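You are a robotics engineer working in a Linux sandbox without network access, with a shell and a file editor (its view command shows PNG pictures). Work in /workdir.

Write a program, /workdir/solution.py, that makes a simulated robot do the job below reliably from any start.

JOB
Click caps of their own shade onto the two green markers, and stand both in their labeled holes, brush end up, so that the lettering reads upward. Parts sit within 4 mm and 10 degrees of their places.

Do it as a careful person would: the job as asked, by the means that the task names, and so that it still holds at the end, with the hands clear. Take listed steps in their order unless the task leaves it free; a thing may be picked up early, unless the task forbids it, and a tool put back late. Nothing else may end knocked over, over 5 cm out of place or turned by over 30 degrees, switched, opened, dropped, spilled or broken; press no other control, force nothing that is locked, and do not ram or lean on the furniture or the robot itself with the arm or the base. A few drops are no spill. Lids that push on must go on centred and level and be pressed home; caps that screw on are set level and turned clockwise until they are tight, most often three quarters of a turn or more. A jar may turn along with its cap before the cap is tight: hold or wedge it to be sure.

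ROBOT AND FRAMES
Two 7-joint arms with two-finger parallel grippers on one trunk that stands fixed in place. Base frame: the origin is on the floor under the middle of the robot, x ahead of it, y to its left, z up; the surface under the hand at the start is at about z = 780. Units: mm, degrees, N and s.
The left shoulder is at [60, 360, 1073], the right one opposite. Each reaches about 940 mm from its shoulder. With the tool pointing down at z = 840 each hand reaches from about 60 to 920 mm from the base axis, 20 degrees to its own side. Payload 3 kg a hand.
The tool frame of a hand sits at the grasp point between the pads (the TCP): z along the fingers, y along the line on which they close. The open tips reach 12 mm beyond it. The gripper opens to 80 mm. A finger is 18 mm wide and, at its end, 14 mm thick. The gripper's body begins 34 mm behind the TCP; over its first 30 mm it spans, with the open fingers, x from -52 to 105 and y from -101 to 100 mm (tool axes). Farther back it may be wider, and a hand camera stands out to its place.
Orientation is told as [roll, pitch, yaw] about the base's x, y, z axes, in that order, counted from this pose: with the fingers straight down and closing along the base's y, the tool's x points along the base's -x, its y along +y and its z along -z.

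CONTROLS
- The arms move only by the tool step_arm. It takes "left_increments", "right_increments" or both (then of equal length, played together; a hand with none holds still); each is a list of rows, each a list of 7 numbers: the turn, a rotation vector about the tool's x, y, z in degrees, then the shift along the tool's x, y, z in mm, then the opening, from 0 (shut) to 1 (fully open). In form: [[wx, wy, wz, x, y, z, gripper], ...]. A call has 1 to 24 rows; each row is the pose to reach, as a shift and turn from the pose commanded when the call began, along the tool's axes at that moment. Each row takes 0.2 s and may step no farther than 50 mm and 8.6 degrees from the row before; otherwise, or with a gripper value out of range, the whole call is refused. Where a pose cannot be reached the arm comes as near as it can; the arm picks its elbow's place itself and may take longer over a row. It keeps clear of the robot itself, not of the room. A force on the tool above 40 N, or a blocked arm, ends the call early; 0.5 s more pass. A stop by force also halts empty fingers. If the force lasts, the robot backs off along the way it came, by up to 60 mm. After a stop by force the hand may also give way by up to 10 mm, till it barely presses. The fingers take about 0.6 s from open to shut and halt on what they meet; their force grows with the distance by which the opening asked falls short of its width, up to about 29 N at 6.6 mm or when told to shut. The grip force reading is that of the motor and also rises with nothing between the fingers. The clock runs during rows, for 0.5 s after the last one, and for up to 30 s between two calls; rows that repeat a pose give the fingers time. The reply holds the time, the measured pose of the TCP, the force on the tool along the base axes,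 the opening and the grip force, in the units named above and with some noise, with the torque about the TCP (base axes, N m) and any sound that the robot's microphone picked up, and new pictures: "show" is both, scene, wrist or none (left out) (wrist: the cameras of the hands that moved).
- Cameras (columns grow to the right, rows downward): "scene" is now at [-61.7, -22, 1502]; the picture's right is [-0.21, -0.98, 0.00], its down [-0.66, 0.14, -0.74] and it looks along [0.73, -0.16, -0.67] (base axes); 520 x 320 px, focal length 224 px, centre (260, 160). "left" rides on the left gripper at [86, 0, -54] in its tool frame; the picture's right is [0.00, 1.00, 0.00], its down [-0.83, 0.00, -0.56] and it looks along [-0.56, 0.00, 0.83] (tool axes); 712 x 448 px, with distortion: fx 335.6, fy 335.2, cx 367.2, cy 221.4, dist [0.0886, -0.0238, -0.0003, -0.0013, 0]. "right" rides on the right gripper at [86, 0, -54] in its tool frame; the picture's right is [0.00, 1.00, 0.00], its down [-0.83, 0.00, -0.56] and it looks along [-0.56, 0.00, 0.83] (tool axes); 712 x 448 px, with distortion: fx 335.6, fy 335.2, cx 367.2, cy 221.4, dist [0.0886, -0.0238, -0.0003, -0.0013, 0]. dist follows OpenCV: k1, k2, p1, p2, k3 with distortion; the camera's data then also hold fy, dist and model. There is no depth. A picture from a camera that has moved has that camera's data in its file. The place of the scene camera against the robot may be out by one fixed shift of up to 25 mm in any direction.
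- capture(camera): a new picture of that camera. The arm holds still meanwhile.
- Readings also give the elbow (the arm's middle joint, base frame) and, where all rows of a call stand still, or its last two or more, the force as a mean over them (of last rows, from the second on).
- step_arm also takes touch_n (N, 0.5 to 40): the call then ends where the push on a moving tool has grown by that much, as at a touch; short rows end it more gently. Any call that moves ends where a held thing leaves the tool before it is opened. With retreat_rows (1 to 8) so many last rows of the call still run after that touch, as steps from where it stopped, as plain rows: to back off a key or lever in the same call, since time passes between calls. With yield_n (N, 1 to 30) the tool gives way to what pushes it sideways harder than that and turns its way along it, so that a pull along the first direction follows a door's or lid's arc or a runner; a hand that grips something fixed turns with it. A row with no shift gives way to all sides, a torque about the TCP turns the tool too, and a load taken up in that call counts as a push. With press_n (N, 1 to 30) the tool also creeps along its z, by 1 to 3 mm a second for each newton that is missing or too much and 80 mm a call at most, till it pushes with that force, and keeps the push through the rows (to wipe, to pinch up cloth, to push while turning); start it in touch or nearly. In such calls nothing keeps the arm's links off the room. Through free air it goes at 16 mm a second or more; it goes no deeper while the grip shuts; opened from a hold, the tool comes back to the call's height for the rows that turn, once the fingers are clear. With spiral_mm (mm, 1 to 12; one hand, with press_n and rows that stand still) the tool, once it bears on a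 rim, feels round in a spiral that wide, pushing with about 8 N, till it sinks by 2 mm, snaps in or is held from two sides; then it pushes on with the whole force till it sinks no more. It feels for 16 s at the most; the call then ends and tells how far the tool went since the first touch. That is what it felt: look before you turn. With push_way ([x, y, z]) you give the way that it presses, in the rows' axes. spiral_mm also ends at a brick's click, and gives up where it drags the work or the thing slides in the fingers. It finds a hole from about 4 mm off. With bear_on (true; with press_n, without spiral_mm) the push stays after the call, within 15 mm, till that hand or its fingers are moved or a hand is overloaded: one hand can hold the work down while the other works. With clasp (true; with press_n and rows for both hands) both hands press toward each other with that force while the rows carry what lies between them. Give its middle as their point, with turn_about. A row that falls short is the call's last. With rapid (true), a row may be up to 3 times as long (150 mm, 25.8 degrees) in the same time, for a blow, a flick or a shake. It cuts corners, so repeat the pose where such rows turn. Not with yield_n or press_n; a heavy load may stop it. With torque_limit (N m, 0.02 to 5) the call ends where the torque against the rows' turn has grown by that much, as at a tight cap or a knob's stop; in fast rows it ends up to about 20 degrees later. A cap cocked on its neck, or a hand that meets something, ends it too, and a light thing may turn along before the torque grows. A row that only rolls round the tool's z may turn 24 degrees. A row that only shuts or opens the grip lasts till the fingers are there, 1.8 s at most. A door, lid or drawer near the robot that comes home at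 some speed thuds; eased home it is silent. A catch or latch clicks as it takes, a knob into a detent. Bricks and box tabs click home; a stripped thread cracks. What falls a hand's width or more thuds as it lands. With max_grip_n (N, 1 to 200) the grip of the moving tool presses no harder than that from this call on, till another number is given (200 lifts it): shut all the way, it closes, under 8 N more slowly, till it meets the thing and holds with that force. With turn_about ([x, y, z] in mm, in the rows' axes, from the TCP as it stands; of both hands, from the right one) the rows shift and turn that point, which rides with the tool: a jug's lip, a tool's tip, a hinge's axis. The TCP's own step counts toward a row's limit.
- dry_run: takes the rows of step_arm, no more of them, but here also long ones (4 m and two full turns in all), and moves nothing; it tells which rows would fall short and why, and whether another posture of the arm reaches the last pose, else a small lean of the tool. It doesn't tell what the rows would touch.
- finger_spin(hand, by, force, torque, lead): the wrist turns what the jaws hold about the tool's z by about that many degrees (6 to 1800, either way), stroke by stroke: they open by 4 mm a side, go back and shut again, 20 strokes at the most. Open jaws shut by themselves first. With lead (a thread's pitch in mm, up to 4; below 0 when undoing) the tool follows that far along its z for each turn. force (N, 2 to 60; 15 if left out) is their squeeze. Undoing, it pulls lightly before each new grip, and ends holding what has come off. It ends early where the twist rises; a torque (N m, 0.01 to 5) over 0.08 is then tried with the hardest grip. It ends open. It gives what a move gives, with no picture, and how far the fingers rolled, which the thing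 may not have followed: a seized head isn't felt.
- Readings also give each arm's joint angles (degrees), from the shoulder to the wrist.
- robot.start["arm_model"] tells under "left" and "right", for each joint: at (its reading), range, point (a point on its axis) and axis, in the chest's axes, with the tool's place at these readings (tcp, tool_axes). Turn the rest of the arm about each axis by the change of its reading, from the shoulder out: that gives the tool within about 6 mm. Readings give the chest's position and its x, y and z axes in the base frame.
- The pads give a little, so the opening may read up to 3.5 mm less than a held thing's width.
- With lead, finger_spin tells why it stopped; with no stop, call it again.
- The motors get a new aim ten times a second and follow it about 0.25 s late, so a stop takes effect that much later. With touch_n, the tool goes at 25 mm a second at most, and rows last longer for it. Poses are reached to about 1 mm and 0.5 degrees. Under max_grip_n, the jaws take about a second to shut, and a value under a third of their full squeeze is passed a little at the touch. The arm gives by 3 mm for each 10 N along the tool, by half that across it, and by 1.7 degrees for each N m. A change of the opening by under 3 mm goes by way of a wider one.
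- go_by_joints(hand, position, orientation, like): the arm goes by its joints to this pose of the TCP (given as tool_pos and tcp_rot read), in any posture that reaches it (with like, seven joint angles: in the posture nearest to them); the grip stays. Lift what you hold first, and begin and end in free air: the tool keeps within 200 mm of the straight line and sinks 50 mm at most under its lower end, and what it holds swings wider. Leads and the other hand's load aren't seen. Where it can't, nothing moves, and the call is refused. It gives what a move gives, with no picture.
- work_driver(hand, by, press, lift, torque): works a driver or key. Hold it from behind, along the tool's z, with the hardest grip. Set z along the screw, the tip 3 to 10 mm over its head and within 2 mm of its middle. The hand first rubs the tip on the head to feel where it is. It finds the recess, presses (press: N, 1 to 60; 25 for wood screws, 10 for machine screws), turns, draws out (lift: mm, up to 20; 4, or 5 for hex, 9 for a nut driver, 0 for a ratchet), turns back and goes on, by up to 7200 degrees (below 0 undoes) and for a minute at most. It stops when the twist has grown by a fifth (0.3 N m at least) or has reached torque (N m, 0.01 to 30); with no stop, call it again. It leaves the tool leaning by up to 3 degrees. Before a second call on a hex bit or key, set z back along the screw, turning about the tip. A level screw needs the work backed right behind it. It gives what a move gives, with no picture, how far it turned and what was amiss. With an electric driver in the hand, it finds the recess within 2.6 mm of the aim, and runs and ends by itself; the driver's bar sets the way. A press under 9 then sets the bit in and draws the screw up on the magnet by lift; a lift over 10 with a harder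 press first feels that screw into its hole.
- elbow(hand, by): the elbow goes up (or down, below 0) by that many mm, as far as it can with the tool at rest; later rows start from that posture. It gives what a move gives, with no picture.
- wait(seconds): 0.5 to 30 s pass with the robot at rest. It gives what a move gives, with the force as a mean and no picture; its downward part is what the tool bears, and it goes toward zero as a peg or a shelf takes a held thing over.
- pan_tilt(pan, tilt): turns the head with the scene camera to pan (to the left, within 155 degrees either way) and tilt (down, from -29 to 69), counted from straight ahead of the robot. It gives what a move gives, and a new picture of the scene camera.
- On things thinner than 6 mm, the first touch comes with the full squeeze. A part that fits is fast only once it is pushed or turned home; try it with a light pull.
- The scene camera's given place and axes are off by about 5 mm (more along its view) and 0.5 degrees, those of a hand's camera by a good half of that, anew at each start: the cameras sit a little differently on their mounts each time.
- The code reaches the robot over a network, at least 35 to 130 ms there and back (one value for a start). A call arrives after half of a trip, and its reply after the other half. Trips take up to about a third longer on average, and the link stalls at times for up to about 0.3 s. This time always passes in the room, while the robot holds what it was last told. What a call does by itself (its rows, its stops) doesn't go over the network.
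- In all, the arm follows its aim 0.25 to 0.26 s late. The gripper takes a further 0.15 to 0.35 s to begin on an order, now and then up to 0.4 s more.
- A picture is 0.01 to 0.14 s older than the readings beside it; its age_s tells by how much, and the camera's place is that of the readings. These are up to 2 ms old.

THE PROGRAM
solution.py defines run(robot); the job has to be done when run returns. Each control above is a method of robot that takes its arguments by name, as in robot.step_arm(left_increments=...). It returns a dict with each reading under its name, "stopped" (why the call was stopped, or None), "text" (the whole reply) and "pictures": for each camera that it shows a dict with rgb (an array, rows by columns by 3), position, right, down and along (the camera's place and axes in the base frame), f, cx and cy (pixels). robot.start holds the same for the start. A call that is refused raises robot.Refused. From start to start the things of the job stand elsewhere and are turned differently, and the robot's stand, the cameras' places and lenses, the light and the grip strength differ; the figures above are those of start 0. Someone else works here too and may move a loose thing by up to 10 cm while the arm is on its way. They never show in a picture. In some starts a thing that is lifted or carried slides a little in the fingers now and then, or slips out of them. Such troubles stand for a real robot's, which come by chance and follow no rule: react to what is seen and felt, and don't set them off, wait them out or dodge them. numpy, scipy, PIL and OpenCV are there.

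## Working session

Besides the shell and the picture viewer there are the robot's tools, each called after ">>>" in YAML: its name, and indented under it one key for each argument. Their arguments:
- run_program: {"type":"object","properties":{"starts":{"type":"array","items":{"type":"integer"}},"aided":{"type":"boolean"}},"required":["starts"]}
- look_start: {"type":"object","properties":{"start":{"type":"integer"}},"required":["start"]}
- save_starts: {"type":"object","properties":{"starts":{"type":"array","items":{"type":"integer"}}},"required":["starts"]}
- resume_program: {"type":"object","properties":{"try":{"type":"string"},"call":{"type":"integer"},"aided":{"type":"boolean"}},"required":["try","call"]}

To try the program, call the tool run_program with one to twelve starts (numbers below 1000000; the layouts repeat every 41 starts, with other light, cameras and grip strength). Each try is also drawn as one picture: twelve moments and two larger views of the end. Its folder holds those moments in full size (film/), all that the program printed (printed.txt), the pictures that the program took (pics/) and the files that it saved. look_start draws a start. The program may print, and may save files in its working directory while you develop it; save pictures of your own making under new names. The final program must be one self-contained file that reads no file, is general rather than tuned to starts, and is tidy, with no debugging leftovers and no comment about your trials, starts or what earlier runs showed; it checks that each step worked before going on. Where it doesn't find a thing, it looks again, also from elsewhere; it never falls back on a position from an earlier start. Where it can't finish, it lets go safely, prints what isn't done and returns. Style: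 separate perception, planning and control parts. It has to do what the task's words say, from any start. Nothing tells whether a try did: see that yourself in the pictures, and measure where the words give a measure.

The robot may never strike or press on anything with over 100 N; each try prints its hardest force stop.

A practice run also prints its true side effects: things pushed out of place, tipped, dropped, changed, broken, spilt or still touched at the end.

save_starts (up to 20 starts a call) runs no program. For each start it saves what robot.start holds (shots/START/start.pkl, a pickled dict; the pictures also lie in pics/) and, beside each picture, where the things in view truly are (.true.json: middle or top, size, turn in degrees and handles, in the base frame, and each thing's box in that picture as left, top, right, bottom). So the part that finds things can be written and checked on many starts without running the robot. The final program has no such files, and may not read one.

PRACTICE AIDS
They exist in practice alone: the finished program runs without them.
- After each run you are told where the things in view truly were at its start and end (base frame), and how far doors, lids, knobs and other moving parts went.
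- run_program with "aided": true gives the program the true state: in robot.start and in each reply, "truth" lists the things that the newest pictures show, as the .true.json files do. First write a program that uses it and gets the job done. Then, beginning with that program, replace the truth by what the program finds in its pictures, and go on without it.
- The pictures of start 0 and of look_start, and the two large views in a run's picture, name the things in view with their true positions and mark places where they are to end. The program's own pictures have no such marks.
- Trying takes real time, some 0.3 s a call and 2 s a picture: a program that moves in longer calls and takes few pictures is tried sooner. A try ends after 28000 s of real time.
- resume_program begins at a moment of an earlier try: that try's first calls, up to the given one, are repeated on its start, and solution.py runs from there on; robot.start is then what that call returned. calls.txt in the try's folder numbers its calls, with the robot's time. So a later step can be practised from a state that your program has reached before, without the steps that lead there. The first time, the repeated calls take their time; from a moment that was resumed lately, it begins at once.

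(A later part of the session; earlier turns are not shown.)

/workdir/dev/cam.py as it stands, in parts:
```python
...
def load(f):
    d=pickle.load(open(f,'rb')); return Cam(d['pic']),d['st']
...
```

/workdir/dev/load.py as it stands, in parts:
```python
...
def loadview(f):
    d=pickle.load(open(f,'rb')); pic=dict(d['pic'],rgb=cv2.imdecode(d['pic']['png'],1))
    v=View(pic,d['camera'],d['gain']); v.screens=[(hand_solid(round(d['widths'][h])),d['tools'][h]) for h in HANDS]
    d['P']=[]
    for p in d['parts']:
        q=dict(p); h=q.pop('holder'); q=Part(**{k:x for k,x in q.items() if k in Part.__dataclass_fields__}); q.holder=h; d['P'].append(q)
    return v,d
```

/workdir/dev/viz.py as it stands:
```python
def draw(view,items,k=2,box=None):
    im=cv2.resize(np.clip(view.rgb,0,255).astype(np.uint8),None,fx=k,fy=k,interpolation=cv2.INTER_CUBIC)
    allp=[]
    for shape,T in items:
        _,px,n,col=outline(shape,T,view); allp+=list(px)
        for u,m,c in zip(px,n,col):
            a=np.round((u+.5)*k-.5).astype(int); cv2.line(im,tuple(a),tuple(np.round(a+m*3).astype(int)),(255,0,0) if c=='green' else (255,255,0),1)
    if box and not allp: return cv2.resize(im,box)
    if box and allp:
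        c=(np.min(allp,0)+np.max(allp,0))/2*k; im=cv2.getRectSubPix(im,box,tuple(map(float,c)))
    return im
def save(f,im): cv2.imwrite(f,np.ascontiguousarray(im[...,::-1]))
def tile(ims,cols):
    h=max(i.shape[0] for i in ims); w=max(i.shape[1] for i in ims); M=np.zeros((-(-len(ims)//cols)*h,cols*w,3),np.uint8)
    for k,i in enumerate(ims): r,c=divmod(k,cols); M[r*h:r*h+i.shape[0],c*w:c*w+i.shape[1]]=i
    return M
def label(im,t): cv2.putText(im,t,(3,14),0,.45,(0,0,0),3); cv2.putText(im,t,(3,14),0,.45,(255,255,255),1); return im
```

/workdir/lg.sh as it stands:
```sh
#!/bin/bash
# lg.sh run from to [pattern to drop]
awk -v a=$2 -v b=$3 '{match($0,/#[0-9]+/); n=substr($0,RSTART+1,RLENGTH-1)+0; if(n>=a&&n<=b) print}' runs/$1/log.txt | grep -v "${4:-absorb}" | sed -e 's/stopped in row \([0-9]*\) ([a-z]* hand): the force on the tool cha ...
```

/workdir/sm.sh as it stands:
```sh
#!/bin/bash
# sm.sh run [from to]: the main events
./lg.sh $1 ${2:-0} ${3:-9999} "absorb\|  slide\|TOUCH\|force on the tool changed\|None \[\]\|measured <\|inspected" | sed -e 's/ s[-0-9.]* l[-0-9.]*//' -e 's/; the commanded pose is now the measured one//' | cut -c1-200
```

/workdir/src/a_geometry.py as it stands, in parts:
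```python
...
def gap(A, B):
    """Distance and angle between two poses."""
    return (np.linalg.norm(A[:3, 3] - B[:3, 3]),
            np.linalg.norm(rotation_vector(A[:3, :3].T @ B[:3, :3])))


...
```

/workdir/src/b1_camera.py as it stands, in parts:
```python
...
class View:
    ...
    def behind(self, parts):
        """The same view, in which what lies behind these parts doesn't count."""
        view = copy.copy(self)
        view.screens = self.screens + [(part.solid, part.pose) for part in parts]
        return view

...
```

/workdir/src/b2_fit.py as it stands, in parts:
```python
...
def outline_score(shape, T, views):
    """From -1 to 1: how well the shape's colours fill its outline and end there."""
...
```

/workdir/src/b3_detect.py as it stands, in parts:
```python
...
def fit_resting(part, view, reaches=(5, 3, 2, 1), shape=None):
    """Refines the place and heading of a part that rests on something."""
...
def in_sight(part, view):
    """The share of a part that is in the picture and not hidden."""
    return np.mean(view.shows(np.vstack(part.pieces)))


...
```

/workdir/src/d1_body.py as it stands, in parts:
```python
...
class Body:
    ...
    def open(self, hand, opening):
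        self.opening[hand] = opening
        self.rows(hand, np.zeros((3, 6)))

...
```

>>> run_program:
  starts: [16,44,25,10,11,0]
  aided: true

```text
start 16: the program ran to its end; ended at 949 s after 462 calls; force stops 0; side effects: none; picture: runs/023_start16/film.png
truly, at the start (base frame, mm): light green marker middle [574.0, -242.0, 790.0], turned 142.0 degrees; dark green marker middle [707.0, 54.0, 786.0], turned -113.0 degrees; light green brush tip cap middle [738.0, -15.0, 787.0], turned 30.0 degrees; light green fine tip cap middle [766.0, 107.0, 787.0], turned 69.0 degrees; dark green brush tip cap middle [580.0, 44.0, 797.0], turned -78.0 degrees; spray button middle [630.0, 425.0, 892.0], slid to -0.0 (shut 0.0, open 6.0); wooden marker stand middle [610.0, 162.0, 803.0], turned -90.0 degrees; grid paper pad middle [617.0, -163.0, 782.0], turned -108.0 degrees; turtle card strip middle [622.0, -129.0, 784.0]; stamp scrubber middle [625.0, 290.0, 786.0], turned -88.0 degrees; stamp cleaner spray middle [630.0, 425.0, 830.0], turned -90.0 degrees; dark green fine tip cap middle [636.0, 84.0, 787.0], turned 67.0 degrees; thanks stamp middle [745.0, 185.0, 789.0], turned -82.0 degrees; flower stamp middle [750.0, 275.0, 789.0], turned -100.0 degrees; star stamp middle [745.0, 355.0, 789.0], turned -70.0 degrees; white card panel middle [648.0, -445.0, 780.0]
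truly, at the end (base frame, mm): light green marker middle [610.0, 143.0, 884.0], turned 180.0 degrees; dark green marker middle [610.0, 183.0, 884.0], turned 180.0 degrees; dark green brush tip cap middle [610.0, 183.0, 931.0], turned 0.0 degrees; stamp cleaner spray middle [630.0, 425.0, 830.0], turned -90.0 degrees; white card panel middle [648.0, -445.0, 780.0]; gift box lid middle [625.0, 590.0, 816.0], turned -84.0 degrees; stamp scrubber middle [625.0, 290.0, 786.0], turned -88.0 degrees; gift box middle [625.0, 590.0, 800.0], turned -84.0 degrees; green card strip middle [640.0, -560.0, 780.0]; dark green fine tip cap middle [610.0, 183.0, 807.0], turned 0.0 degrees; wooden marker stand middle [610.0, 162.0, 803.0], turned -90.0 degrees; star stamp middle [745.0, 355.0, 789.0], turned -70.0 degrees; grid paper pad middle [617.0, -163.0, 782.0], turned -108.0 degrees; flower stamp middle [750.0, 275.0, 789.0], turned -100.0 degrees; turtle card strip middle [622.0, -129.0, 784.0]; dotted embossing plate middle [625.0, -725.0, 783.0], turned -88.0 degrees
truly, parts that move: spray button slides from 0 (shut) to 6 (open) mm: -0 at the start, -0 to -0 on the way, -0 at the end; turtle stamp case lid turns from 0 (shut) to 178 (open) degrees: -0 at the start, -0 to -0 on the way, -0 at the end; square punch lever turns from 0 (shut) to 20 (open) degrees: -0 at the start, -0 to -0 on the way, -0 at the end; stamp press lid turns from 0 (shut) to 178 (open) degrees: -0 at the start, -0 to -0 on the way, -0 at the end
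Setback: something slipped out of the left hand
Setback: something slipped out of the left hand
Setback: the cap needs a new grip
Setback: something slipped out of the left hand
Setback: something slipped out of the left hand

start 44: the program ran to its end; ended at 718 s after 354 calls; force stops 0; side effects: none; picture: runs/023_start44/film.png
truly, at the start (base frame, mm): light green marker middle [518.0, -229.0, 790.0], turned 140.0 degrees; dark green marker middle [668.0, 89.0, 786.0], turned -124.0 degrees; light green brush tip cap middle [690.0, -9.0, 787.0], turned 28.0 degrees; light green fine tip cap middle [739.0, 128.0, 787.0], turned 39.0 degrees; dark green brush tip cap middle [541.0, 103.0, 797.0], turned -88.0 degrees; grid paper pad middle [564.0, -152.0, 782.0], turned -110.0 degrees; turtle card strip middle [570.0, -119.0, 784.0]; spray button middle [580.0, 475.0, 892.0], slid to -0.0 (shut 0.0, open 6.0); wooden marker stand middle [560.0, 212.0, 803.0], turned -90.0 degrees; white card panel middle [598.0, -395.0, 780.0]; stamp scrubber middle [575.0, 340.0, 786.0], turned -88.0 degrees; thanks stamp middle [695.0, 235.0, 789.0], turned -82.0 degrees; dark green fine tip cap middle [604.0, 132.0, 787.0], turned 56.0 degrees; flower stamp middle [700.0, 325.0, 789.0], turned -100.0 degrees; square punch lever middle [804.0, -400.0, 833.0], turned to -0.0 degrees (shut 0.0, open 20.0); stamp cleaner spray middle [580.0, 475.0, 830.0], turned -90.0 degrees
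truly, at the end (base frame, mm): light green marker middle [560.0, 193.0, 884.0], turned -180.0 degrees; dark green marker middle [560.0, 231.0, 884.0], turned -180.0 degrees; light green brush tip cap middle [560.0, 193.0, 931.0], turned 0.0 degrees; dark green brush tip cap middle [560.0, 231.0, 931.0], turned -180.0 degrees; stamp cleaner spray middle [580.0, 475.0, 830.0], turned -90.0 degrees; stamp scrubber middle [575.0, 340.0, 786.0], turned -88.0 degrees; white card panel middle [598.0, -395.0, 780.0]; green card strip middle [590.0, -510.0, 780.0]; dark green fine tip cap middle [560.0, 231.0, 807.0], turned 0.0 degrees; wooden marker stand middle [560.0, 212.0, 803.0], turned -90.0 degrees; gift box lid middle [575.0, 640.0, 816.0], turned -84.0 degrees; gift box middle [575.0, 640.0, 800.0], turned -84.0 degrees; star stamp middle [695.0, 405.0, 789.0], turned -70.0 degrees; flower stamp middle [700.0, 325.0, 789.0], turned -100.0 degrees; dotted embossing plate middle [575.0, -675.0, 783.0], turned -88.0 degrees; grid paper pad middle [564.0, -152.0, 782.0], turned -110.0 degrees
truly, parts that move: spray button slides from 0 (shut) to 6 (open) mm: -0 at the start, -0 to -0 on the way, -0 at the end; square punch lever turns from 0 (shut) to 20 (open) degrees: -0 at the start, -0 to -0 on the way, -0 at the end; turtle stamp case lid turns from 0 (shut) to 178 (open) degrees: -0 at the start, -0 to -0 on the way, -0 at the end; square punch ram slides from 0 (shut) to 8 (open) mm: -0 at the start, -0 to -0 on the way, -0 at the end; stamp press lid turns from 0 (shut) to 178 (open) degrees: -0 at the start, -0 to -0 on the way, -0 at the end
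Setback: something slipped out of the left hand

start 25: the program ran to its end; ended at 678 s after 350 calls; force stops 0; side effects: none; picture: runs/023_start25/film.png
truly, at the start (base frame, mm): light green marker middle [743.0, -123.0, 790.0], turned 177.0 degrees; dark green marker middle [831.0, 187.0, 786.0], turned -127.0 degrees; light green brush tip cap middle [745.0, 156.0, 787.0], turned 65.0 degrees; light green fine tip cap middle [873.0, 194.0, 787.0], turned 48.0 degrees; dark green brush tip cap middle [705.0, 208.0, 797.0], turned -92.0 degrees; turtle card strip middle [717.0, -4.0, 784.0]; grid paper pad middle [732.0, -34.0, 782.0], turned -73.0 degrees; wooden marker stand middle [710.0, 312.0, 803.0], turned -90.0 degrees; white card panel middle [748.0, -295.0, 780.0]; stamp scrubber middle [725.0, 440.0, 786.0], turned -88.0 degrees; dark green fine tip cap middle [770.0, 233.0, 787.0], turned 53.0 degrees
truly, at the end (base frame, mm): light green marker middle [711.0, 291.0, 884.0], turned -180.0 degrees; dark green marker middle [710.0, 332.0, 884.0], turned -180.0 degrees; light green brush tip cap middle [711.0, 291.0, 931.0], turned 0.0 degrees; dark green brush tip cap middle [710.0, 332.0, 931.0], turned -180.0 degrees; dark green fine tip cap middle [710.0, 332.0, 807.0], turned 0.0 degrees; wooden marker stand middle [710.0, 312.0, 803.0], turned -90.0 degrees; stamp scrubber middle [725.0, 440.0, 786.0], turned -88.0 degrees; green card strip middle [740.0, -410.0, 780.0]; stamp cleaner spray middle [730.0, 575.0, 830.0], turned -90.0 degrees; dotted embossing plate middle [725.0, -575.0, 783.0], turned -88.0 degrees; white card panel middle [748.0, -295.0, 780.0]; flower stamp middle [850.0, 425.0, 789.0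], turned -100.0 degrees; thanks stamp middle [845.0, 335.0, 789.0], turned -82.0 degrees; star stamp middle [845.0, 505.0, 789.0], turned -70.0 degrees; small white card middle [860.0, -565.0, 780.0]; gift box lid middle [725.0, 740.0, 816.0], turned -84.0 degrees
truly, parts that move: square punch ram slides from 0 (shut) to 8 (open) mm: -0 at the start, -0 to -0 on the way, -0 at the end; square punch lever turns from 0 (shut) to 20 (open) degrees: -0 at the start, -0 to -0 on the way, -0 at the end; turtle stamp case lid turns from 0 (shut) to 178 (open) degrees: -0 at the start, -0 to -0 on the way, -0 at the end; spray button slides from 0 (shut) to 6 (open) mm: -0 at the start, -0 to -0 on the way, -0 at the end

start 10: the program ran to its end; ended at 1157 s after 443 calls; force stops 0; side effects: none; picture: runs/023_start10/film.png
truly, at the start (base frame, mm): light green marker middle [647.0, -204.0, 790.0], turned 175.0 degrees; dark green marker middle [801.0, 174.0, 786.0], turned -113.0 degrees; light green brush tip cap middle [659.0, 75.0, 787.0], turned 63.0 degrees; light green fine tip cap middle [819.0, 200.0, 787.0], turned 84.0 degrees; dark green brush tip cap middle [674.0, 163.0, 797.0], turned -77.0 degrees; spray button middle [680.0, 525.0, 892.0], slid to -0.0 (shut 0.0, open 6.0); grid paper pad middle [639.0, -114.0, 782.0], turned -75.0 degrees; stamp cleaner spray middle [680.0, 525.0, 830.0], turned -90.0 degrees; white card panel middle [698.0, -345.0, 780.0]; turtle card strip middle [625.0, -84.0, 784.0]; stamp scrubber middle [675.0, 390.0, 786.0], turned -88.0 degrees; wooden marker stand middle [660.0, 262.0, 803.0], turned -90.0 degrees; square punch lever middle [904.0, -350.0, 833.0], turned to -0.0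 degrees (shut 0.0, open 20.0); green card strip middle [690.0, -460.0, 780.0]; star stamp middle [795.0, 455.0, 789.0], turned -70.0 degrees; flower stamp middle [800.0, 375.0, 789.0], turned -100.0 degrees
truly, at the end (base frame, mm): light green marker middle [647.0, -204.0, 790.0], turned 175.0 degrees; dark green marker middle [801.0, 174.0, 786.0], turned -113.0 degrees; light green brush tip cap middle [659.0, 75.0, 787.0], turned 63.0 degrees; light green fine tip cap middle [819.0, 200.0, 787.0], turned 84.0 degrees; dark green brush tip cap middle [674.0, 163.0, 797.0], turned -77.0 degrees; stamp cleaner spray middle [680.0, 525.0, 830.0], turned -90.0 degrees; stamp scrubber middle [675.0, 390.0, 786.0], turned -88.0 degrees; green card strip middle [690.0, -460.0, 780.0]; wooden marker stand middle [660.0, 262.0, 803.0], turned -90.0 degrees; white card panel middle [698.0, -345.0, 780.0]; dotted embossing plate middle [675.0, -625.0, 783.0], turned -88.0 degrees; star stamp middle [795.0, 455.0, 789.0], turned -70.0 degrees; flower stamp middle [800.0, 375.0, 789.0], turned -100.0 degrees; gift box lid middle [675.0, 690.0, 816.0], turned -84.0 degrees; dark green fine tip cap middle [730.0, 204.0, 787.0], turned 67.0 degrees; gift box middle [675.0, 690.0, 800.0], turned -84.0 degrees
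truly, parts that move: spray button slides from 0 (shut) to 6 (open) mm: -0 at the start, -0 to -0 on the way, -0 at the end; square punch lever turns from 0 (shut) to 20 (open) degrees: -0 at the start, -0 to -0 on the way, -0 at the end
Setback: the left hand can't reach the marker
Setback: the left hand can't reach the marker
Setback: the left hand can't reach the marker
Setback: the left hand can't reach the marker
Setback: the left hand can't reach the marker
Setback: the left hand can't reach the marker
Setback: the left hand can't reach the marker
Setback: the left hand can't reach the marker
Setback: the left hand can't reach the marker
Setback: the left hand can't reach the marker
Setback: the left hand can't reach the marker
Setback: the left hand can't reach the marker
Setback: the left hand can't reach the marker
Setback: the left hand can't reach the marker
Setback: the left hand can't reach the marker
Setback: the left hand can't reach the marker
Setback: the left hand can't reach the marker
Setback: the left hand can't reach the marker
Setback: the left hand can't reach the marker
Setback: the left hand can't reach the marker
Setback: the left hand can't reach the marker
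Setback: the left hand can't reach the marker
Setback: the left hand can't reach the marker
Setback: the left hand can't reach the marker
Setback: the left hand can't reach the marker
Setback: the left hand can't reach the marker
Setback: the left hand can't reach the marker
Setback: the left hand can't reach the marker
Setback: the left hand can't reach the marker
Setback: the left hand can't reach the marker
Setback: the left hand can't reach the marker
Setback: the left hand can't reach the marker
Setback: the left hand can't reach the marker
Setback: the left hand can't reach the marker
Setback: the left hand can't reach the marker
Setback: the left hand can't reach the marker
Setback: the left hand can't reach the marker
Setback: the left hand can't reach the marker
Setback: the left hand can't reach the marker
Setback: the left hand can't reach the marker
Setback: the left hand can't reach the marker
Setback: the left hand can't reach the marker
Setback: the left hand can't reach the marker
Setback: the left hand can't reach the marker
Not done: the dark green marker does not stand capped in its hole.
Not done: the light green marker does not stand capped in its hole.

start 11: the program ran to its end; ended at 608 s after 314 calls; force stops 0; side effects: none; picture: runs/023_start11/film.png
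truly, at the start (base frame, mm): light green marker middle [625.0, -279.0, 790.0], turned 164.0 degrees; dark green marker middle [671.0, 28.0, 786.0], turned -126.0 degrees; light green brush tip cap middle [692.0, -7.0, 787.0], turned 52.0 degrees; light green fine tip cap middle [664.0, 87.0, 787.0], turned 27.0 degrees; dark green brush tip cap middle [545.0, 45.0, 797.0], turned -90.0 degrees; wooden marker stand middle [560.0, 162.0, 803.0], turned -90.0 degrees; spray button middle [580.0, 425.0, 892.0], slid to -0.0 (shut 0.0, open 6.0); stamp scrubber middle [575.0, 290.0, 786.0], turned -88.0 degrees; dark green fine tip cap middle [609.0, 72.0, 787.0], turned 54.0 degrees; thanks stamp middle [695.0, 185.0, 789.0], turned -82.0 degrees; flower stamp middle [700.0, 275.0, 789.0], turned -100.0 degrees; stamp cleaner spray middle [580.0, 425.0, 830.0], turned -90.0 degrees; grid paper pad middle [636.0, -189.0, 782.0], turned -86.0 degrees; turtle card strip middle [627.0, -156.0, 784.0]; white card panel middle [598.0, -445.0, 780.0]; star stamp middle [695.0, 355.0, 789.0], turned -70.0 degrees
truly, at the end (base frame, mm): light green marker middle [560.0, 141.0, 884.0], turned -180.0 degrees; dark green marker middle [561.0, 183.0, 884.0], turned 178.0 degrees; light green brush tip cap middle [560.0, 141.0, 931.0], turned 0.0 degrees; dark green brush tip cap middle [561.0, 183.0, 931.0], turned 178.0 degrees; stamp cleaner spray middle [580.0, 425.0, 830.0], turned -90.0 degrees; white card panel middle [598.0, -445.0, 780.0]; gift box lid middle [575.0, 590.0, 816.0], turned -84.0 degrees; stamp scrubber middle [575.0, 290.0, 786.0], turned -88.0 degrees; gift box middle [575.0, 590.0, 800.0], turned -84.0 degrees; green card strip middle [590.0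, -560.0, 780.0]; dark green fine tip cap middle [561.0, 183.0, 807.0], turned -2.0 degrees; wooden marker stand middle [560.0, 162.0, 803.0], turned -90.0 degrees; star stamp middle [695.0, 355.0, 789.0], turned -70.0 degrees; flower stamp middle [700.0, 275.0, 789.0], turned -100.0 degrees; grid paper pad middle [636.0, -189.0, 782.0], turned -86.0 degrees; turtle card strip middle [627.0, -156.0, 784.0]
truly, parts that move: spray button slides from 0 (shut) to 6 (open) mm: -0 at the start, -0 to -0 on the way, -0 at the end; turtle stamp case lid turns from 0 (shut) to 178 (open) degrees: -0 at the start, -0 to -0 on the way, -0 at the end; square punch lever turns from 0 (shut) to 20 (open) degrees: -0 at the start, -0 to -0 on the way, -0 at the end; square punch ram slides from 0 (shut) to 8 (open) mm: -0 at the start, -0 to -0 on the way, -0 at the end; stamp press lid turns from 0 (shut) to 178 (open) degrees: -0 at the start, -0 to -0 on the way, -0 at the end

start 0: the program ran to its end; ended at 647 s after 335 calls; force stops 0; side effects: none; picture: runs/023_start0/film.png
truly, at the start (base frame, mm): light green marker middle [706.0, -343.0, 790.0], turned 162.0 degrees; dark green marker middle [803.0, -15.0, 786.0], turned -123.0 degrees; light green brush tip cap middle [781.0, -74.0, 787.0], turned 50.0 degrees; light green fine tip cap middle [774.0, 122.0, 787.0], turned 66.0 degrees; dark green brush tip cap middle [676.0, -4.0, 797.0], turned -87.0 degrees; spray button middle [730.0, 375.0, 892.0], slid to -0.0 (shut 0.0, open 6.0); stamp scrubber middle [725.0, 240.0, 786.0], turned -88.0 degrees; stamp cleaner spray middle [730.0, 375.0, 830.0], turned -90.0 degrees; wooden marker stand middle [710.0, 112.0, 803.0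], turned -90.0 degrees; flower stamp middle [850.0, 225.0, 789.0], turned -100.0 degrees; star stamp middle [845.0, 305.0, 789.0], turned -70.0 degrees; dark green fine tip cap middle [739.0, 26.0, 787.0], turned 57.0 degrees; thanks stamp middle [845.0, 135.0, 789.0], turned -82.0 degrees; grid paper pad middle [719.0, -254.0, 782.0], turned -88.0 degrees; turtle card strip middle [712.0, -221.0, 784.0]; gift box lid middle [725.0, 540.0, 816.0], turned -84.0 degrees
truly, at the end (base frame, mm): light green marker middle [710.0, 94.0, 884.0], turned -180.0 degrees; dark green marker middle [711.0, 132.0, 884.0], turned 179.0 degrees; light green brush tip cap middle [710.0, 94.0, 931.0], turned 0.0 degrees; dark green brush tip cap middle [711.0, 132.0, 931.0], turned 179.0 degrees; stamp cleaner spray middle [730.0, 375.0, 830.0], turned -90.0 degrees; gift box lid middle [725.0, 540.0, 816.0], turned -84.0 degrees; gift box middle [725.0, 540.0, 800.0], turned -84.0 degrees; white card panel middle [748.0, -495.0, 780.0]; grid paper pad middle [719.0, -254.0, 782.0], turned -88.0 degrees; stamp scrubber middle [725.0, 240.0, 786.0], turned -88.0 degrees; turtle card strip middle [712.0, -221.0, 784.0]; green card strip middle [740.0, -610.0, 780.0]; star stamp middle [845.0, 305.0, 789.0], turned -70.0 degrees; dark green fine tip cap middle [711.0, 132.0, 807.0], turned -1.0 degrees; wooden marker stand middle [710.0, 112.0, 803.0], turned -90.0 degrees; flower stamp middle [850.0, 225.0, 789.0], turned -100.0 degrees
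truly, parts that move: spray button slides from 0 (shut) to 6 (open) mm: -0 at the start, -0 to -0 on the way, -0 at the end; square punch ram slides from 0 (shut) to 8 (open) mm: -0 at the start, -0 to -0 on the way, -0 at the end; square punch lever turns from 0 (shut) to 20 (open) degrees: -0 at the start, -0 to -0 on the way, -0 at the end; turtle stamp case lid turns from 0 (shut) to 178 (open) degrees: -0 at the start, -0 to -0 on the way, -0 at the end; stamp press lid turns from 0 (shut) to 178 (open) degrees: -0 at the start, -0 to -0 on the way, -0 at the end
Setback: the stand has moved
```

```bash
cd /workdir && ./lg.sh 023_start10 0 40 xxx | cut -c1-420; echo; ./sm.sh 023_start0 230 335
```

```text
[0s #0] absorb v000_left_calibrate <dark stand [659.3 261.7 826. ] h90 c[] s0.93 l0.00> missing ['the dark green marker', 'the light green marker']
[0s #0] absorb v000_right_calibrate < marker [ 649.7 -189.2 787.5] h85 c[] s0.83 l0.00> missing ['the dark green marker', 'the light green marker']
[10s #3] absorb v003_left_survey <dark stand [659.1 261.6 826. ] h90 c[] s0.95 l0.00> <dark marker [785.7 179.6 787.5] h157 c[1] s0.64 l0.00> <dark cap [673.5 162.7 797.5] h23 up-1.00 c[] s0.98 l0.00> <light cap [818.2 199.3 786.8] h175 c[] s0.92 l0.00> <light
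[10s #3] bring_near <dark marker [785.7 179.6 787.5] h157 c[1] s0.64 l0.00>
[10s #3] pick left <dark marker [785.7 179.6 787.5] h157 c[1] s0.64 l0.00>
[17s #6] absorb v006_left_inspect <dark marker [787.2 179.7 787.5] h157 c[1] s0.88 l0.00> <light cap [819.5 199.4 786.8] h174 c[] s1.00 l0.00> <dark cap [673.7 162.6 797.5] h12 up-1.00 c[] s1.00 l0.00> missing []
[28s #11] absorb v011_left_inspect <dark marker [787.2 179.7 787.5] h-23 c[-1] s0.88 l1.07> <light cap [819.1 199.4 786.8] h174 c[] s0.99 l0.00> missing []
[28s #11] inspected <dark marker [787.1 180.3 785.2] h-23 up-0.02 c[-1] s0.88 l3.02>
[28s #11] !! SETBACK in pick the left hand can't reach the marker
[28s #11] bring_near <dark marker [787.1 180.3 785.2] h-23 up-0.02 c[-1] s0.88 l3.02>
[28s #11] pick left <dark marker [787.1 180.3 785.2] h-23 up-0.02 c[-1] s0.88 l3.02>
[40s #16] absorb v016_left_inspect <dark marker [787.2 179.7 787.5] h-23 c[-1] s0.89 l3.02> <light cap [819.6 199.5 786.8] h174 c[] s1.00 l0.00> missing []
[51s #21] absorb v021_left_inspect <dark marker [787.2 179.7 787.5] h-23 c[-1] s0.89 l4.13> <light cap [819.1 199.5 786.8] h174 c[] s0.99 l0.00> missing []
[51s #21] inspected <dark marker [787.1 180.4 785.1] h-23 up-0.02 c[-1] s0.89 l6.11>
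[51s #21] !! SETBACK in pick the left hand can't reach the marker
[51s #21] bring_near <dark marker [787.1 180.4 785.1] h-23 up-0.02 c[-1] s0.89 l6.11>
[51s #21] pick left <dark marker [787.1 180.4 785.1] h-23 up-0.02 c[-1] s0.89 l6.11>
[64s #26] absorb v026_left_inspect <dark marker [787.4 180.1 787.5] h-23 c[-1] s0.90 l6.11> <dark cap [673.9 162.9 797.5] h12 up-1.00 c[] s1.00 l0.00> <light cap [819.7 199.8 786.8] h174 c[] s1.00 l0.00> missing []
[75s #31] absorb v031_left_inspect <dark marker [787.4 180.1 787.5] h-23 c[-1] s0.90 l7.32> <light cap [819.2 199.6 786.8] h174 c[] s0.99 l0.00> missing []
[75s #31] inspected <dark marker [787.2 180.6 785.4] h-23 up-0.02 c[-1] s0.90 l9.35>
[75s #31] !! SETBACK in pick the left hand can't reach the marker
[75s #31] bring_near <dark marker [787.2 180.6 785.4] h-23 up-0.02 c[-1] s0.90 l9.35>
[75s #31] pick left <dark marker [787.2 180.6 785.4] h-23 up-0.02 c[-1] s0.90 l9.35>
[88s #36] absorb v036_left_inspect <dark marker [787.4 179.6 787.5] h-23 c[-1] s0.90 l9.35> <light cap [819.7 199.3 786.8] h174 c[] s1.00 l0.00> <dark cap [673.9 162.5 797.5] h12 up-1.00 c[] s0.99 l0.00> missing []

[430s #231] pull 3.7
[437s #234] lay_down right
[456s #244] inspect_stand left
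[463s #248] pick left <light marker [603.4 -44.5 786.8] h180 c[-1, 1]>
[503s #266] picked <light marker [602.9 -45.8 862.2] h-180 c[-1, 1] grip[24.4 0. 25.5] a-150.3 b0.0> 12.4
[503s #266] stand_up Plan
[515s #272] inspect_stand right
[526s #277] !! SETBACK in stand_up the stand has moved
[526s #277] stand_up Plan
[543s #284] fit_held light marker [24.4 0. 25.5] a-150.3 b0.0 -> s0.83 [23.8 0.2 27.2] a-150.0 b-0.2>
[564s #294] inspect_stand left
[567s #296] pick left <dark marker [569.4 24.9 787.5] h-1 c[-1, 1]>
[611s #316] picked <dark marker [567.2 25.1 865.9] h-1 c[-1, 1] grip[25.3 0. 24.7] a-149.9 b0.0> 12.6
[611s #316] stand_up Plan
[625s #325] fit_held dark marker [25.3 0. 24.7] a-149.9 b0.0 -> s0.79 [24.9 0.2 25.8] a-149.9 b-0.1>
[647s #335] finish
[647s #335] END real 870 cpu 97 undone []
```

```bash
cd /workdir && cat t_plan.py; cat dev/load.py; cat raw.py; ls runs/023_start10 | head -20
```

```text
exec(open('dev/load.py').read())
class Fake: pass
def put(job,h,T,q,w=None):
    s=job.body.state; s[h+'_tool_pos']=T[:3,3]; s[h+'_tcp_rot']=tool_angles(T); s[h+'_joint angles']=q
    if w is not None: s[h+'_grip_width']=w
    if job.body.load[h]: job.body.load[h].pose=T@job.body.load[h].grip
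def go(job,pl,what):
    if pl is None: print('   NONE',what); return False
    try: n=len(job.plan.route(pl.hand,pl.joints))
    except Setback as e: n='X'
    if V or n not in(1,2) or pl.cost>15: print('  ',what,pl.hand,round(pl.cost,1),'stops',n,pl.joints.round(),pl.path[-1][:3,3].round(),tool_angles(pl.path[-1]).round())
    put(job,pl.hand,pl.path[0],pl.joints); return True
def pick(job,h,p,**k):
    go(job,job.plan.rest(OTHER[h]),'rest')
    pl=job.plan.grasp(h,p,**k)
    if not go(job,pl,'grasp '+p.kind): return False
    p.grip=squared(inverse(pl.path[2])@p.pose); job.body.load[h]=p; put(job,h,pl.path[0],pl.joints,13); return True
V=len(sys.argv)>3
for s in range(int(sys.argv[1]),int(sys.argv[2])):
    t0=time.time()
    r=Fake(); r.start=pickle.load(open(f'shots/{s}/start.pkl','rb')); job=Job(r); w=job.world; w.parts=true_parts(truth(s))
    job.body.mount={h:cal[s,h][0] for h in HANDS}; job.body.lens={h:startview(s,h) for h in HANDS}; w.front=w.stand.position*[1,1,0]+[-140,0,TABLE_Z]
    print(s,w.stand.position,w.missing(SHADES))
    for sh in SHADES:
        m=w.of('marker',sh)[0]
        while m.open_ends:
            ch=[(job.ease(h,m)+job.ease(OTHER[h],c),h,k) for h in HANDS for k,c in enumerate(w.of('cap',sh))]
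            c,h,k=min(ch)
            if job.holder(m): c,h,k=min(x for x in ch if x[1]==job.holder(m))
            if not np.isfinite(c): print('   no assignment',sh,ch,[x.position for x in w.of('cap',sh)],m.position); break
            cap=w.of('cap',sh)[k]
            if not job.holder(m): pick(job,h,m)
            pick(job,OTHER[h],cap)
            e=m.open_ends[0]; pl=job.plan.meeting(h,e)
            if pl is None: print('   NO MEETING',m.grip,cap.grip)
            else: go(job,job.plan.rest(OTHER[h]),'rest'); go(job,pl[0],'still'); go(job,pl[1],'moving'); V and print('      ',[(c,T[:3,3].round()) for c,T in pl[1].choice[1]])
            w.parts.remove(job.body.unload(OTHER[h])); m.capped.add(e); go(job,job.plan.rest(OTHER[h]),'rest')
        h=job.holder(m)
        if h:
            g=np.mgrid[200:900:5,-500:500:5].reshape(2,-1).T; g=np.c_[g,np.full(len(g),780)]
            pl=job.plan.laying(h,(g,np.zeros(len(g),bool)),'left'); go(job,pl,'lay'); job.body.unload(h); m.pose=pl.choice.pose
    for sh in SHADES[::-1]:
        m=w.of('marker',sh)[0]
        if m.open_ends or not pick(job,'left',m,to_stand=True): continue
        pl=job.plan.standing('left')
        if go(job,pl,'stand'):
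            put(job,'left',pl.path[1],pl.joints)
            across=job.body.tool('left')[:3,1]; target=(m.position+w.hole(sh)[:3,3])/2
            go(job,job.plan.watching('right'),'watch')
            m.pose=pl.choice; m.stood=True
        job.body.unload('left')
    print('   t',round(time.time()-t0,1))
import pickle,json,time,glob,sys
exec(''.join(open(f).read() for f in sorted(glob.glob('src/*.py'))+['dev/viz.py']))
np.set_printoptions(precision=1,suppress=True,linewidth=200)
cal=pickle.load(open('cal.pkl','rb'))
def truth(s):
    T={}
    for c in ['scene','left','right']:
        for t in json.load(open(f'shots/{s}/pics/000_{c}.true.json'))['things']: T[t['name']]=t
    return T
def startview(s,h):
    st=pickle.load(open(f'shots/{s}/start.pkl','rb'))
    T=tool_pose(st[h+'_tool_pos'],st[h+'_tcp_rot']); M,g=cal[s,h]
    v=View(st['pictures'][h],T@M,g); v.screens=[(hand_solid(80),T)]; return v
def true_parts(T):
    P=[]
    for n,t in T.items():
        sh=n.split()[0]
        if n.endswith('green marker'): P.append(Part('marker',shift(*t['centre'])@turn(z=t['yaw']+90)@shift(-15),{-1} if sh=='dark' else set(),shade=sh))
        elif n.endswith('tip cap') and n!='dark green fine tip cap':
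            P.append(Part('cap',shift(*t['centre'])@(turn(z=t['yaw']-90) if t['tilt']>45 else turn(z=t['yaw'])@turn(y=90)),shade=sh))
        elif n=='wooden marker stand': P.append(Part('stand',shift(*t['centre'])@shift(z=23)@turn(z=t['yaw']+180),shade='dark'))
    return P
def loadview(f):
    d=pickle.load(open(f,'rb')); pic=dict(d['pic'],rgb=cv2.imdecode(d['pic']['png'],1))
    v=View(pic,d['camera'],d['gain']); v.screens=[(hand_solid(round(d['widths'][h])),d['tools'][h]) for h in HANDS]
    d['P']=[]
    for p in d['parts']:
        q=dict(p); h=q.pop('holder'); q=Part(**{k:x for k,x in q.items() if k in Part.__dataclass_fields__}); q.holder=h; d['P'].append(q)
    return v,d
exec(open('dev/load.py').read())
# raw.py out cols k run:tag ...
ims=[]
for a in sys.argv[4:]:
    run,tag=a.split(':'); f=glob.glob(f'runs/{run}/v{tag}*.pkl')[0]; v,d=loadview(f); k=float(sys.argv[3])
    ims.append(label(cv2.resize(np.clip(v.rgb,0,255).astype(np.uint8),None,fx=k,fy=k,interpolation=cv2.INTER_AREA if k<1 else cv2.INTER_CUBIC),f[5:-4]))
save(sys.argv[1],tile(ims,int(sys.argv[2])))
calls.txt
film
film.png
log.txt
pics
printed.txt
solution.py
v000_left_calibrate.pkl
v000_right_calibrate.pkl
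v003_left_survey.pkl
v006_left_inspect.pkl
v011_left_inspect.pkl
v016_left_inspect.pkl
v021_left_inspect.pkl
v026_left_inspect.pkl
v031_left_inspect.pkl
v036_left_inspect.pkl
v041_left_inspect.pkl
v046_left_inspect.pkl
v051_left_inspect.pkl
```

```bash
cd /workdir && export OMP_NUM_THREADS=1 && python3 raw.py v/r.png 2 1.2 023_start10:006 023_start10:011 023_start0:272 023_start0:284; cat dev/viz.py
```

```text
def draw(view,items,k=2,box=None):
    im=cv2.resize(np.clip(view.rgb,0,255).astype(np.uint8),None,fx=k,fy=k,interpolation=cv2.INTER_CUBIC)
    allp=[]
    for shape,T in items:
        _,px,n,col=outline(shape,T,view); allp+=list(px)
        for u,m,c in zip(px,n,col):
            a=np.round((u+.5)*k-.5).astype(int); cv2.line(im,tuple(a),tuple(np.round(a+m*3).astype(int)),(255,0,0) if c=='green' else (255,255,0),1)
    if box and not allp: return cv2.resize(im,box)
    if box and allp:
        c=(np.min(allp,0)+np.max(allp,0))/2*k; im=cv2.getRectSubPix(im,box,tuple(map(float,c)))
    return im
def save(f,im): cv2.imwrite(f,np.ascontiguousarray(im[...,::-1]))
def tile(ims,cols):
    h=max(i.shape[0] for i in ims); w=max(i.shape[1] for i in ims); M=np.zeros((-(-len(ims)//cols)*h,cols*w,3),np.uint8)
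    for k,i in enumerate(ims): r,c=divmod(k,cols); M[r*h:r*h+i.shape[0],c*w:c*w+i.shape[1]]=i
    return M
def label(im,t): cv2.putText(im,t,(3,14),0,.45,(0,0,0),3); cv2.putText(im,t,(3,14),0,.45,(255,255,255),1); return im
```

View /workdir/v/r.png

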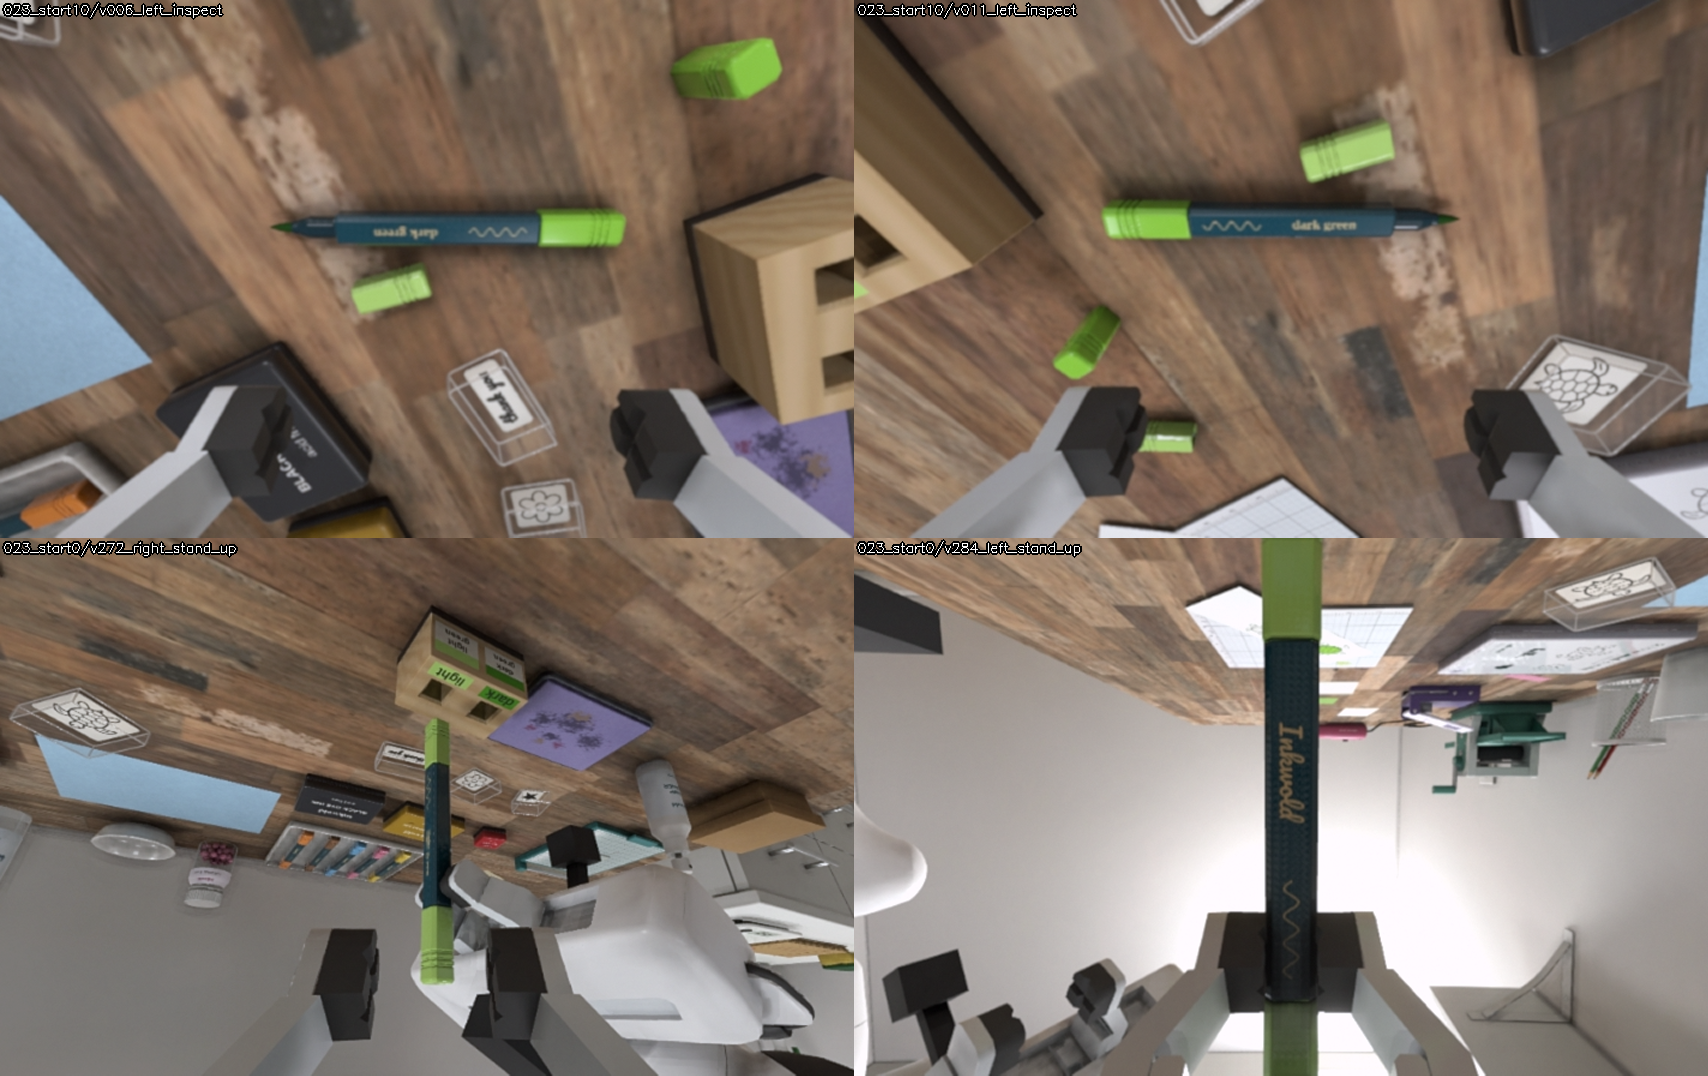

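```bash
cd /workdir && export OMP_NUM_THREADS=1 && cat > t_chk.py <<'EOF'
exec(open('dev/load.py').read())
for f in sorted(sum([glob.glob(f'runs/{r}/v*_right_stand_up.pkl') for r in sys.argv[1:]],[])):
    v,d=loadview(f); st=[p for p in d['P'] if p.kind=='stand'][0]; held=[p for p in d['P'] if p.holder or p.stood]
    if not any(p.holder for p in d['P']): continue
    w=v.behind(held); s=fit_resting(copy.copy(st),w,(4,2,1,0.8))
    print(f[5:-20],'score %.2f'%s.score,'gap %.1f %.1f'%gap(s.pose,st.pose),(s.pose-st.pose)[:3,3],st.position,'sight %.2f'%in_sight(st,w),'sharp %.2f'%s.sharpness, 'as is %.2f'%outline_score(st.shape,st.pose,[w]))
EOF
python3 t_chk.py '02[123]_*'
```

```text
021_start1/v22 score 0.95 gap 1.5 0.2 [-1.4 -0.5  0. ] [560.1 261.8 826. ] sight 1.00 sharp 1.15 as is 0.65
021_start1/v25 score 0.96 gap 0.7 0.0 [-0.7  0.2  0. ] [560.  262.2 826. ] sight 1.00 sharp 1.21 as is 0.91
021_start3/v25 score 0.95 gap 0.6 0.1 [ 0.3 -0.5  0. ] [559.9 211.8 826. ] sight 1.00 sharp 1.14 as is 0.93
021_start3/v29 score 0.96 gap 1.2 0.1 [-0.4 -1.1  0. ] [560.1 212.  826. ] sight 1.00 sharp 1.22 as is 0.83
021_start4/v23 score 0.96 gap 0.9 0.4 [ 0.8 -0.5  0. ] [510.  162.1 826. ] sight 1.00 sharp 1.15 as is 0.83
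021_start4/v28 score 0.96 gap 0.8 0.5 [ 0.6 -0.5  0. ] [510.2 162.  826. ] sight 1.00 sharp 1.22 as is 0.86
022_start2/v27 score 0.94 gap 0.8 0.1 [ 0.8 -0.3  0. ] [660.  112.5 826. ] sight 1.00 sharp 1.14 as is 0.85
022_start2/v31 score 0.96 gap 1.2 0.1 [0.8 0.9 0. ] [659.9 111.5 826. ] sight 1.00 sharp 1.22 as is 0.77
022_start6/v24 score 0.95 gap 1.9 0.1 [-1.4 -1.3  0. ] [510.3 212.2 826. ] sight 1.00 sharp 1.15 as is 0.54
022_start6/v28 score 0.96 gap 1.9 0.1 [-1.  -1.5  0. ] [510.2 212.3 826. ] sight 1.00 sharp 1.22 as is 0.60
022_start6/v30 score 0.96 gap 2.0 0.0 [-0.9 -1.8  0. ] [510.5 212.8 826. ] sight 1.00 sharp 1.23 as is 0.60
022_start7/v25 score 0.95 gap 0.7 0.1 [ 0.1 -0.6  0. ] [560.1 211.6 826. ] sight 1.00 sharp 1.14 as is 0.93
022_start7/v29 score 0.96 gap 0.6 0.0 [-0.5 -0.3  0. ] [559.9 211.8 826. ] sight 1.00 sharp 1.22 as is 0.93
023_start0/v27 score 0.95 gap 4.4 0.3 [-2.7 -3.5  0. ] [712.  113.9 826. ] sight 1.00 sharp 1.16 as is 0.01
023_start0/v28 score 0.95 gap 3.0 0.0 [-1.  -2.9  0. ] [710.2 112.9 826. ] sight 1.00 sharp 1.15 as is 0.55
023_start0/v32 score 0.96 gap 1.7 0.0 [-1.5 -0.8  0. ] [710.5 111.5 826. ] sight 1.00 sharp 1.23 as is 0.54
023_start11/v26 score 0.95 gap 0.5 0.2 [0.1 0.5 0. ] [560.2 161.6 826. ] sight 1.00 sharp 1.15 as is 0.94
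023_start11/v30 score 0.97 gap 0.1 0.2 [-0.1 -0.   0. ] [560.2 161.4 826. ] sight 1.00 sharp 1.21 as is 0.97
023_start16/v41 score 0.96 gap 1.0 0.2 [0.9 0.5 0. ] [609.9 161.3 826. ] sight 1.00 sharp 1.14 as is 0.81
023_start16/v45 score 0.97 gap 0.6 0.2 [0.6 0.2 0. ] [610.3 161.7 826. ] sight 1.00 sharp 1.22 as is 0.89
023_start25/v30 score 0.94 gap 1.3 0.2 [0.8 1.  0. ] [710.  311.8 826. ] sight 1.00 sharp 1.14 as is 0.81
023_start25/v33 score 0.96 gap 1.9 0.0 [1.9 0.5 0. ] [709.7 311.9 826. ] sight 1.00 sharp 1.18 as is 0.37
023_start44/v30 score 0.94 gap 0.4 0.2 [0.2 0.3 0. ] [559.8 212.2 826. ] sight 1.00 sharp 1.15 as is 0.93
023_start44/v34 score 0.96 gap 0.6 0.1 [-0.1  0.6  0. ] [559.8 211.8 826. ] sight 1.00 sharp 1.21 as is 0.94
```

```bash
cd /workdir && grep -o "absorb v[0-9a-z_]* <dark stand[^>]*>" runs/023_start0/log.txt; ./lg.sh 023_start0 284 335 | cut -c1-220; python3 - <<'EOF'
import json,glob
for c in ['left','right']:
    print(json.load(open(f'/workdir/runs/023_start0/pics/000_{c}.json')))
EOF
```

```text
absorb v000_left_calibrate <dark stand [708.4 110.5 826. ] h90 up0.00 c[] s0.84 l0.00>
absorb v003_left_survey <dark stand [709.  111.6 826. ] h90 up0.00 c[] s0.95 l0.00>
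absorb v009_left_survey <dark stand [709.5 111.7 826. ] h90 up0.00 c[] s0.99 l0.00>
absorb v248_left_inspect_stand <dark stand [709.5 111.7 826. ] h90 up0.00 c[] s0.99 l0.00>
absorb v257_left_inspect <dark stand [712.  113.9 826. ] h90 up0.00 c[] s0.98 l0.00>
absorb v277_right_inspect_stand <dark stand [710.2 112.9 826. ] h90 up0.00 c[] s0.98 l0.00>
absorb v296_left_inspect_stand <dark stand [710.5 111.5 826. ] h90 up0.00 c[] s0.98 l0.00>
[543s #284] fit_held light marker [24.4 0. 25.5] a-150.3 b0.0 -> s0.83 [23.8 0.2 27.2] a-150.0 b-0.2>
[551s #286] step_arm left [710.1, 104.2, 908.8] F [0.9, -1.0, -0.8] w 12.4
[551s #286] slide left err [ 0.1 -0.4 -0.4] [-0.1 -0. 0. ] other [ 610.5 29.6 1019.6] [ 0. -0.8 -0.4]
[553s #287] step_arm left [710.3, 104.2, 903.0] F [-0.3, -0.6, 1.0] w 12.4 TOUCH []
[553s #287] slide left err [ 0.3 -0.4 19.8] [-0.1 -0. 0. ] other [ 610.5 29.6 1019.6] [ 0.1 -0.2 0.7]
[564s #294] inspect_stand left
[567s #296] pick left <dark marker [569.4 24.9 787.5] h-1 c[-1, 1] s0.80 l3.30>
[587s #305] inspected <dark marker [567.9 24.8 786.7] h-1 c[-1, 1] s0.82 l6.28>
[605s #313] step_arm left [603.1, 25.0, 802.8] F [0.7, 0.1, 0.4] w 31.3
[605s #313] slide left err [0.6 1. 0.5] [ 0. 0. -0.2] other [ 558.5 -419.9 1000. ] [ 0.1 -0.1 0.3]
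[608s #314] step_arm left [601.8, 24.0, 795.4] F [0.1, -0.5, -0.2] w 31.3
[608s #314] slide left err [-0.7 -0. -0.9] [ 0. 0. -0.2] other [ 558.4 -419.9 1000. ] [-0.2 -0.2 0.1]
[611s #316] picked <dark marker [567.2 25.1 865.9] h-1 c[-1, 1] s0.83 l6.28 grip[25.3 0. 24.7] a-149.9 b0.0> 12.6
[611s #316] stand_up Plan
[623s #322] step_arm left [710.8, 139.5, 963.7] F [0.1, 0.4, 0.1] w 12.6
[623s #322] slide left err [ 0.3 -0.7 -0.6] [-0. 0.1 -0.1] other [ 558.5 -420. 999.9] [0.2 0.5 0.1]
[625s #325] fit_held dark marker [25.3 0. 24.7] a-149.9 b0.0 -> s0.79 [24.9 0.2 25.8] a-149.9 b-0.1>
[633s #327] step_arm left [710.6, 140.6, 909.0] F [-0.5, -0.6, -0.5] w 12.6
[633s #327] slide left err [ 0.2 -0.7 -0.5] [ 0. 0. -0.] other [ 611. 67.6 1018.5] [-0.1 -0. -0.6]
[636s #328] step_arm left [710.9, 140.5, 903.3] F [0.3, 0.2, -0.6] w 12.6 TOUCH []
[636s #328] slide left err [ 0.5 -0.8 19.8] [ 0. 0. -0.] other [ 611. 67.6 1018.6] [-0.2 0.2 -0.2]
[647s #335] finish
[647s #335] END real 870 cpu 97 undone []
{'position': [516.5, 240.1, 1099.0], 'right': [0.0012, 1.0, -0.0], 'down': [0.8273, -0.001, 0.5619], 'along': [0.5619, -0.0007, -0.8273], 'f': 335.6, 'cx': 367.2, 'cy': 221.4, 'fy': 335.2, 'dist': [0.0886, -0.0238, -0.0003, -0.0013, 0], 'model': 'radial', 'age_s': 0.033}
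{'position': [465.2, -310.2, 1181.8], 'right': [0.0014, 1.0, 0.0], 'down': [0.8274, -0.0011, 0.5615], 'along': [0.5615, -0.0007, -0.8274], 'f': 335.6, 'cx': 367.2, 'cy': 221.4, 'fy': 335.2, 'dist': [0.0886, -0.0238, -0.0003, -0.0013, 0], 'model': 'radial', 'age_s': 0.049}
```

```bash
cd /workdir && for r in runs/0{1,2}*; do [ -f $r/printed.txt ] && { n=$(grep -c "Setback" $r/printed.txt); [ "$n" != 0 ] && echo "$r: $(grep Setback $r/printed.txt | sort | uniq -c | sed 's/Setback://' | tr -s ' ' | tr '\n' ';' | cut -c1-260)"; }; done; ls runs | tr '\n' ' '
```

```text
runs/011_start1:  1 from near, the marker looks different; 24 the left hand can't reach the marker;
runs/013_start1:  2 the cap and the marker need a new grip; 6 the cap did not click on;
runs/013_start16:  1 the cap and the marker need a new grip; 7 the cap did not click on;
runs/013_start3:  2 the cap and the marker need a new grip; 6 the cap did not click on;
runs/015_start1:  2 can't find a light green cap; 1 from near, the marker looks different; 2 the cap is no longer where it was;
runs/015_start16:  1 can't make out the cap; 1 something slipped out of the right hand; 1 the cap did not click on; 2 the cap is no longer where it was;
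runs/019_start44:  1 raise Setback(f"something slipped out of the {lost[0]} hand"); 1 <run_path>. something slipped out of the left hand;
runs/022_start16:  1 something slipped out of the left hand; 1 something slipped out of the right hand; 1 the cap and the marker need a new grip; 2 the cap does not stay on this end;
runs/022_start2:  1 the hole is out of reach with this grip;
runs/022_start25:  5 the cap and the marker need a new grip;
runs/022_start44:  2 can't find a light green cap; 1 something slipped out of the left hand; 1 something slipped out of the right hand; 1 the right arm was stopped: stopped (right hand): the held thing left the tool; the commanded pose is now the measured one;
runs/022_start6:  1 the marker did not go down its hole;
runs/023_start0:  1 the stand has moved;
runs/023_start10:  44 the left hand can't reach the marker;
runs/023_start16:  4 something slipped out of the left hand; 1 the cap needs a new grip;
runs/023_start44:  1 something slipped out of the left hand;
002_start1 004_start1 005_start1 006_start1 007_start1 008_start1 009_start3 009_start6 009_start7 010_start7 011_start1 012_start16 012_start2 012_start25 012_start31 012_start36 012_start7 013_start1 013_start16 013_start3 014_start1 015_start1 015_start16 016_start1 017_start1 018_start1 019_start3 019_start44 019_start57 020_start1 021_start1 021_start3 021_start4 022_start16 022_start2 022_start25 022_start44 022_start6 022_start7 023_start0 023_start10 023_start11 023_start16 023_start25 023_start44 
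```

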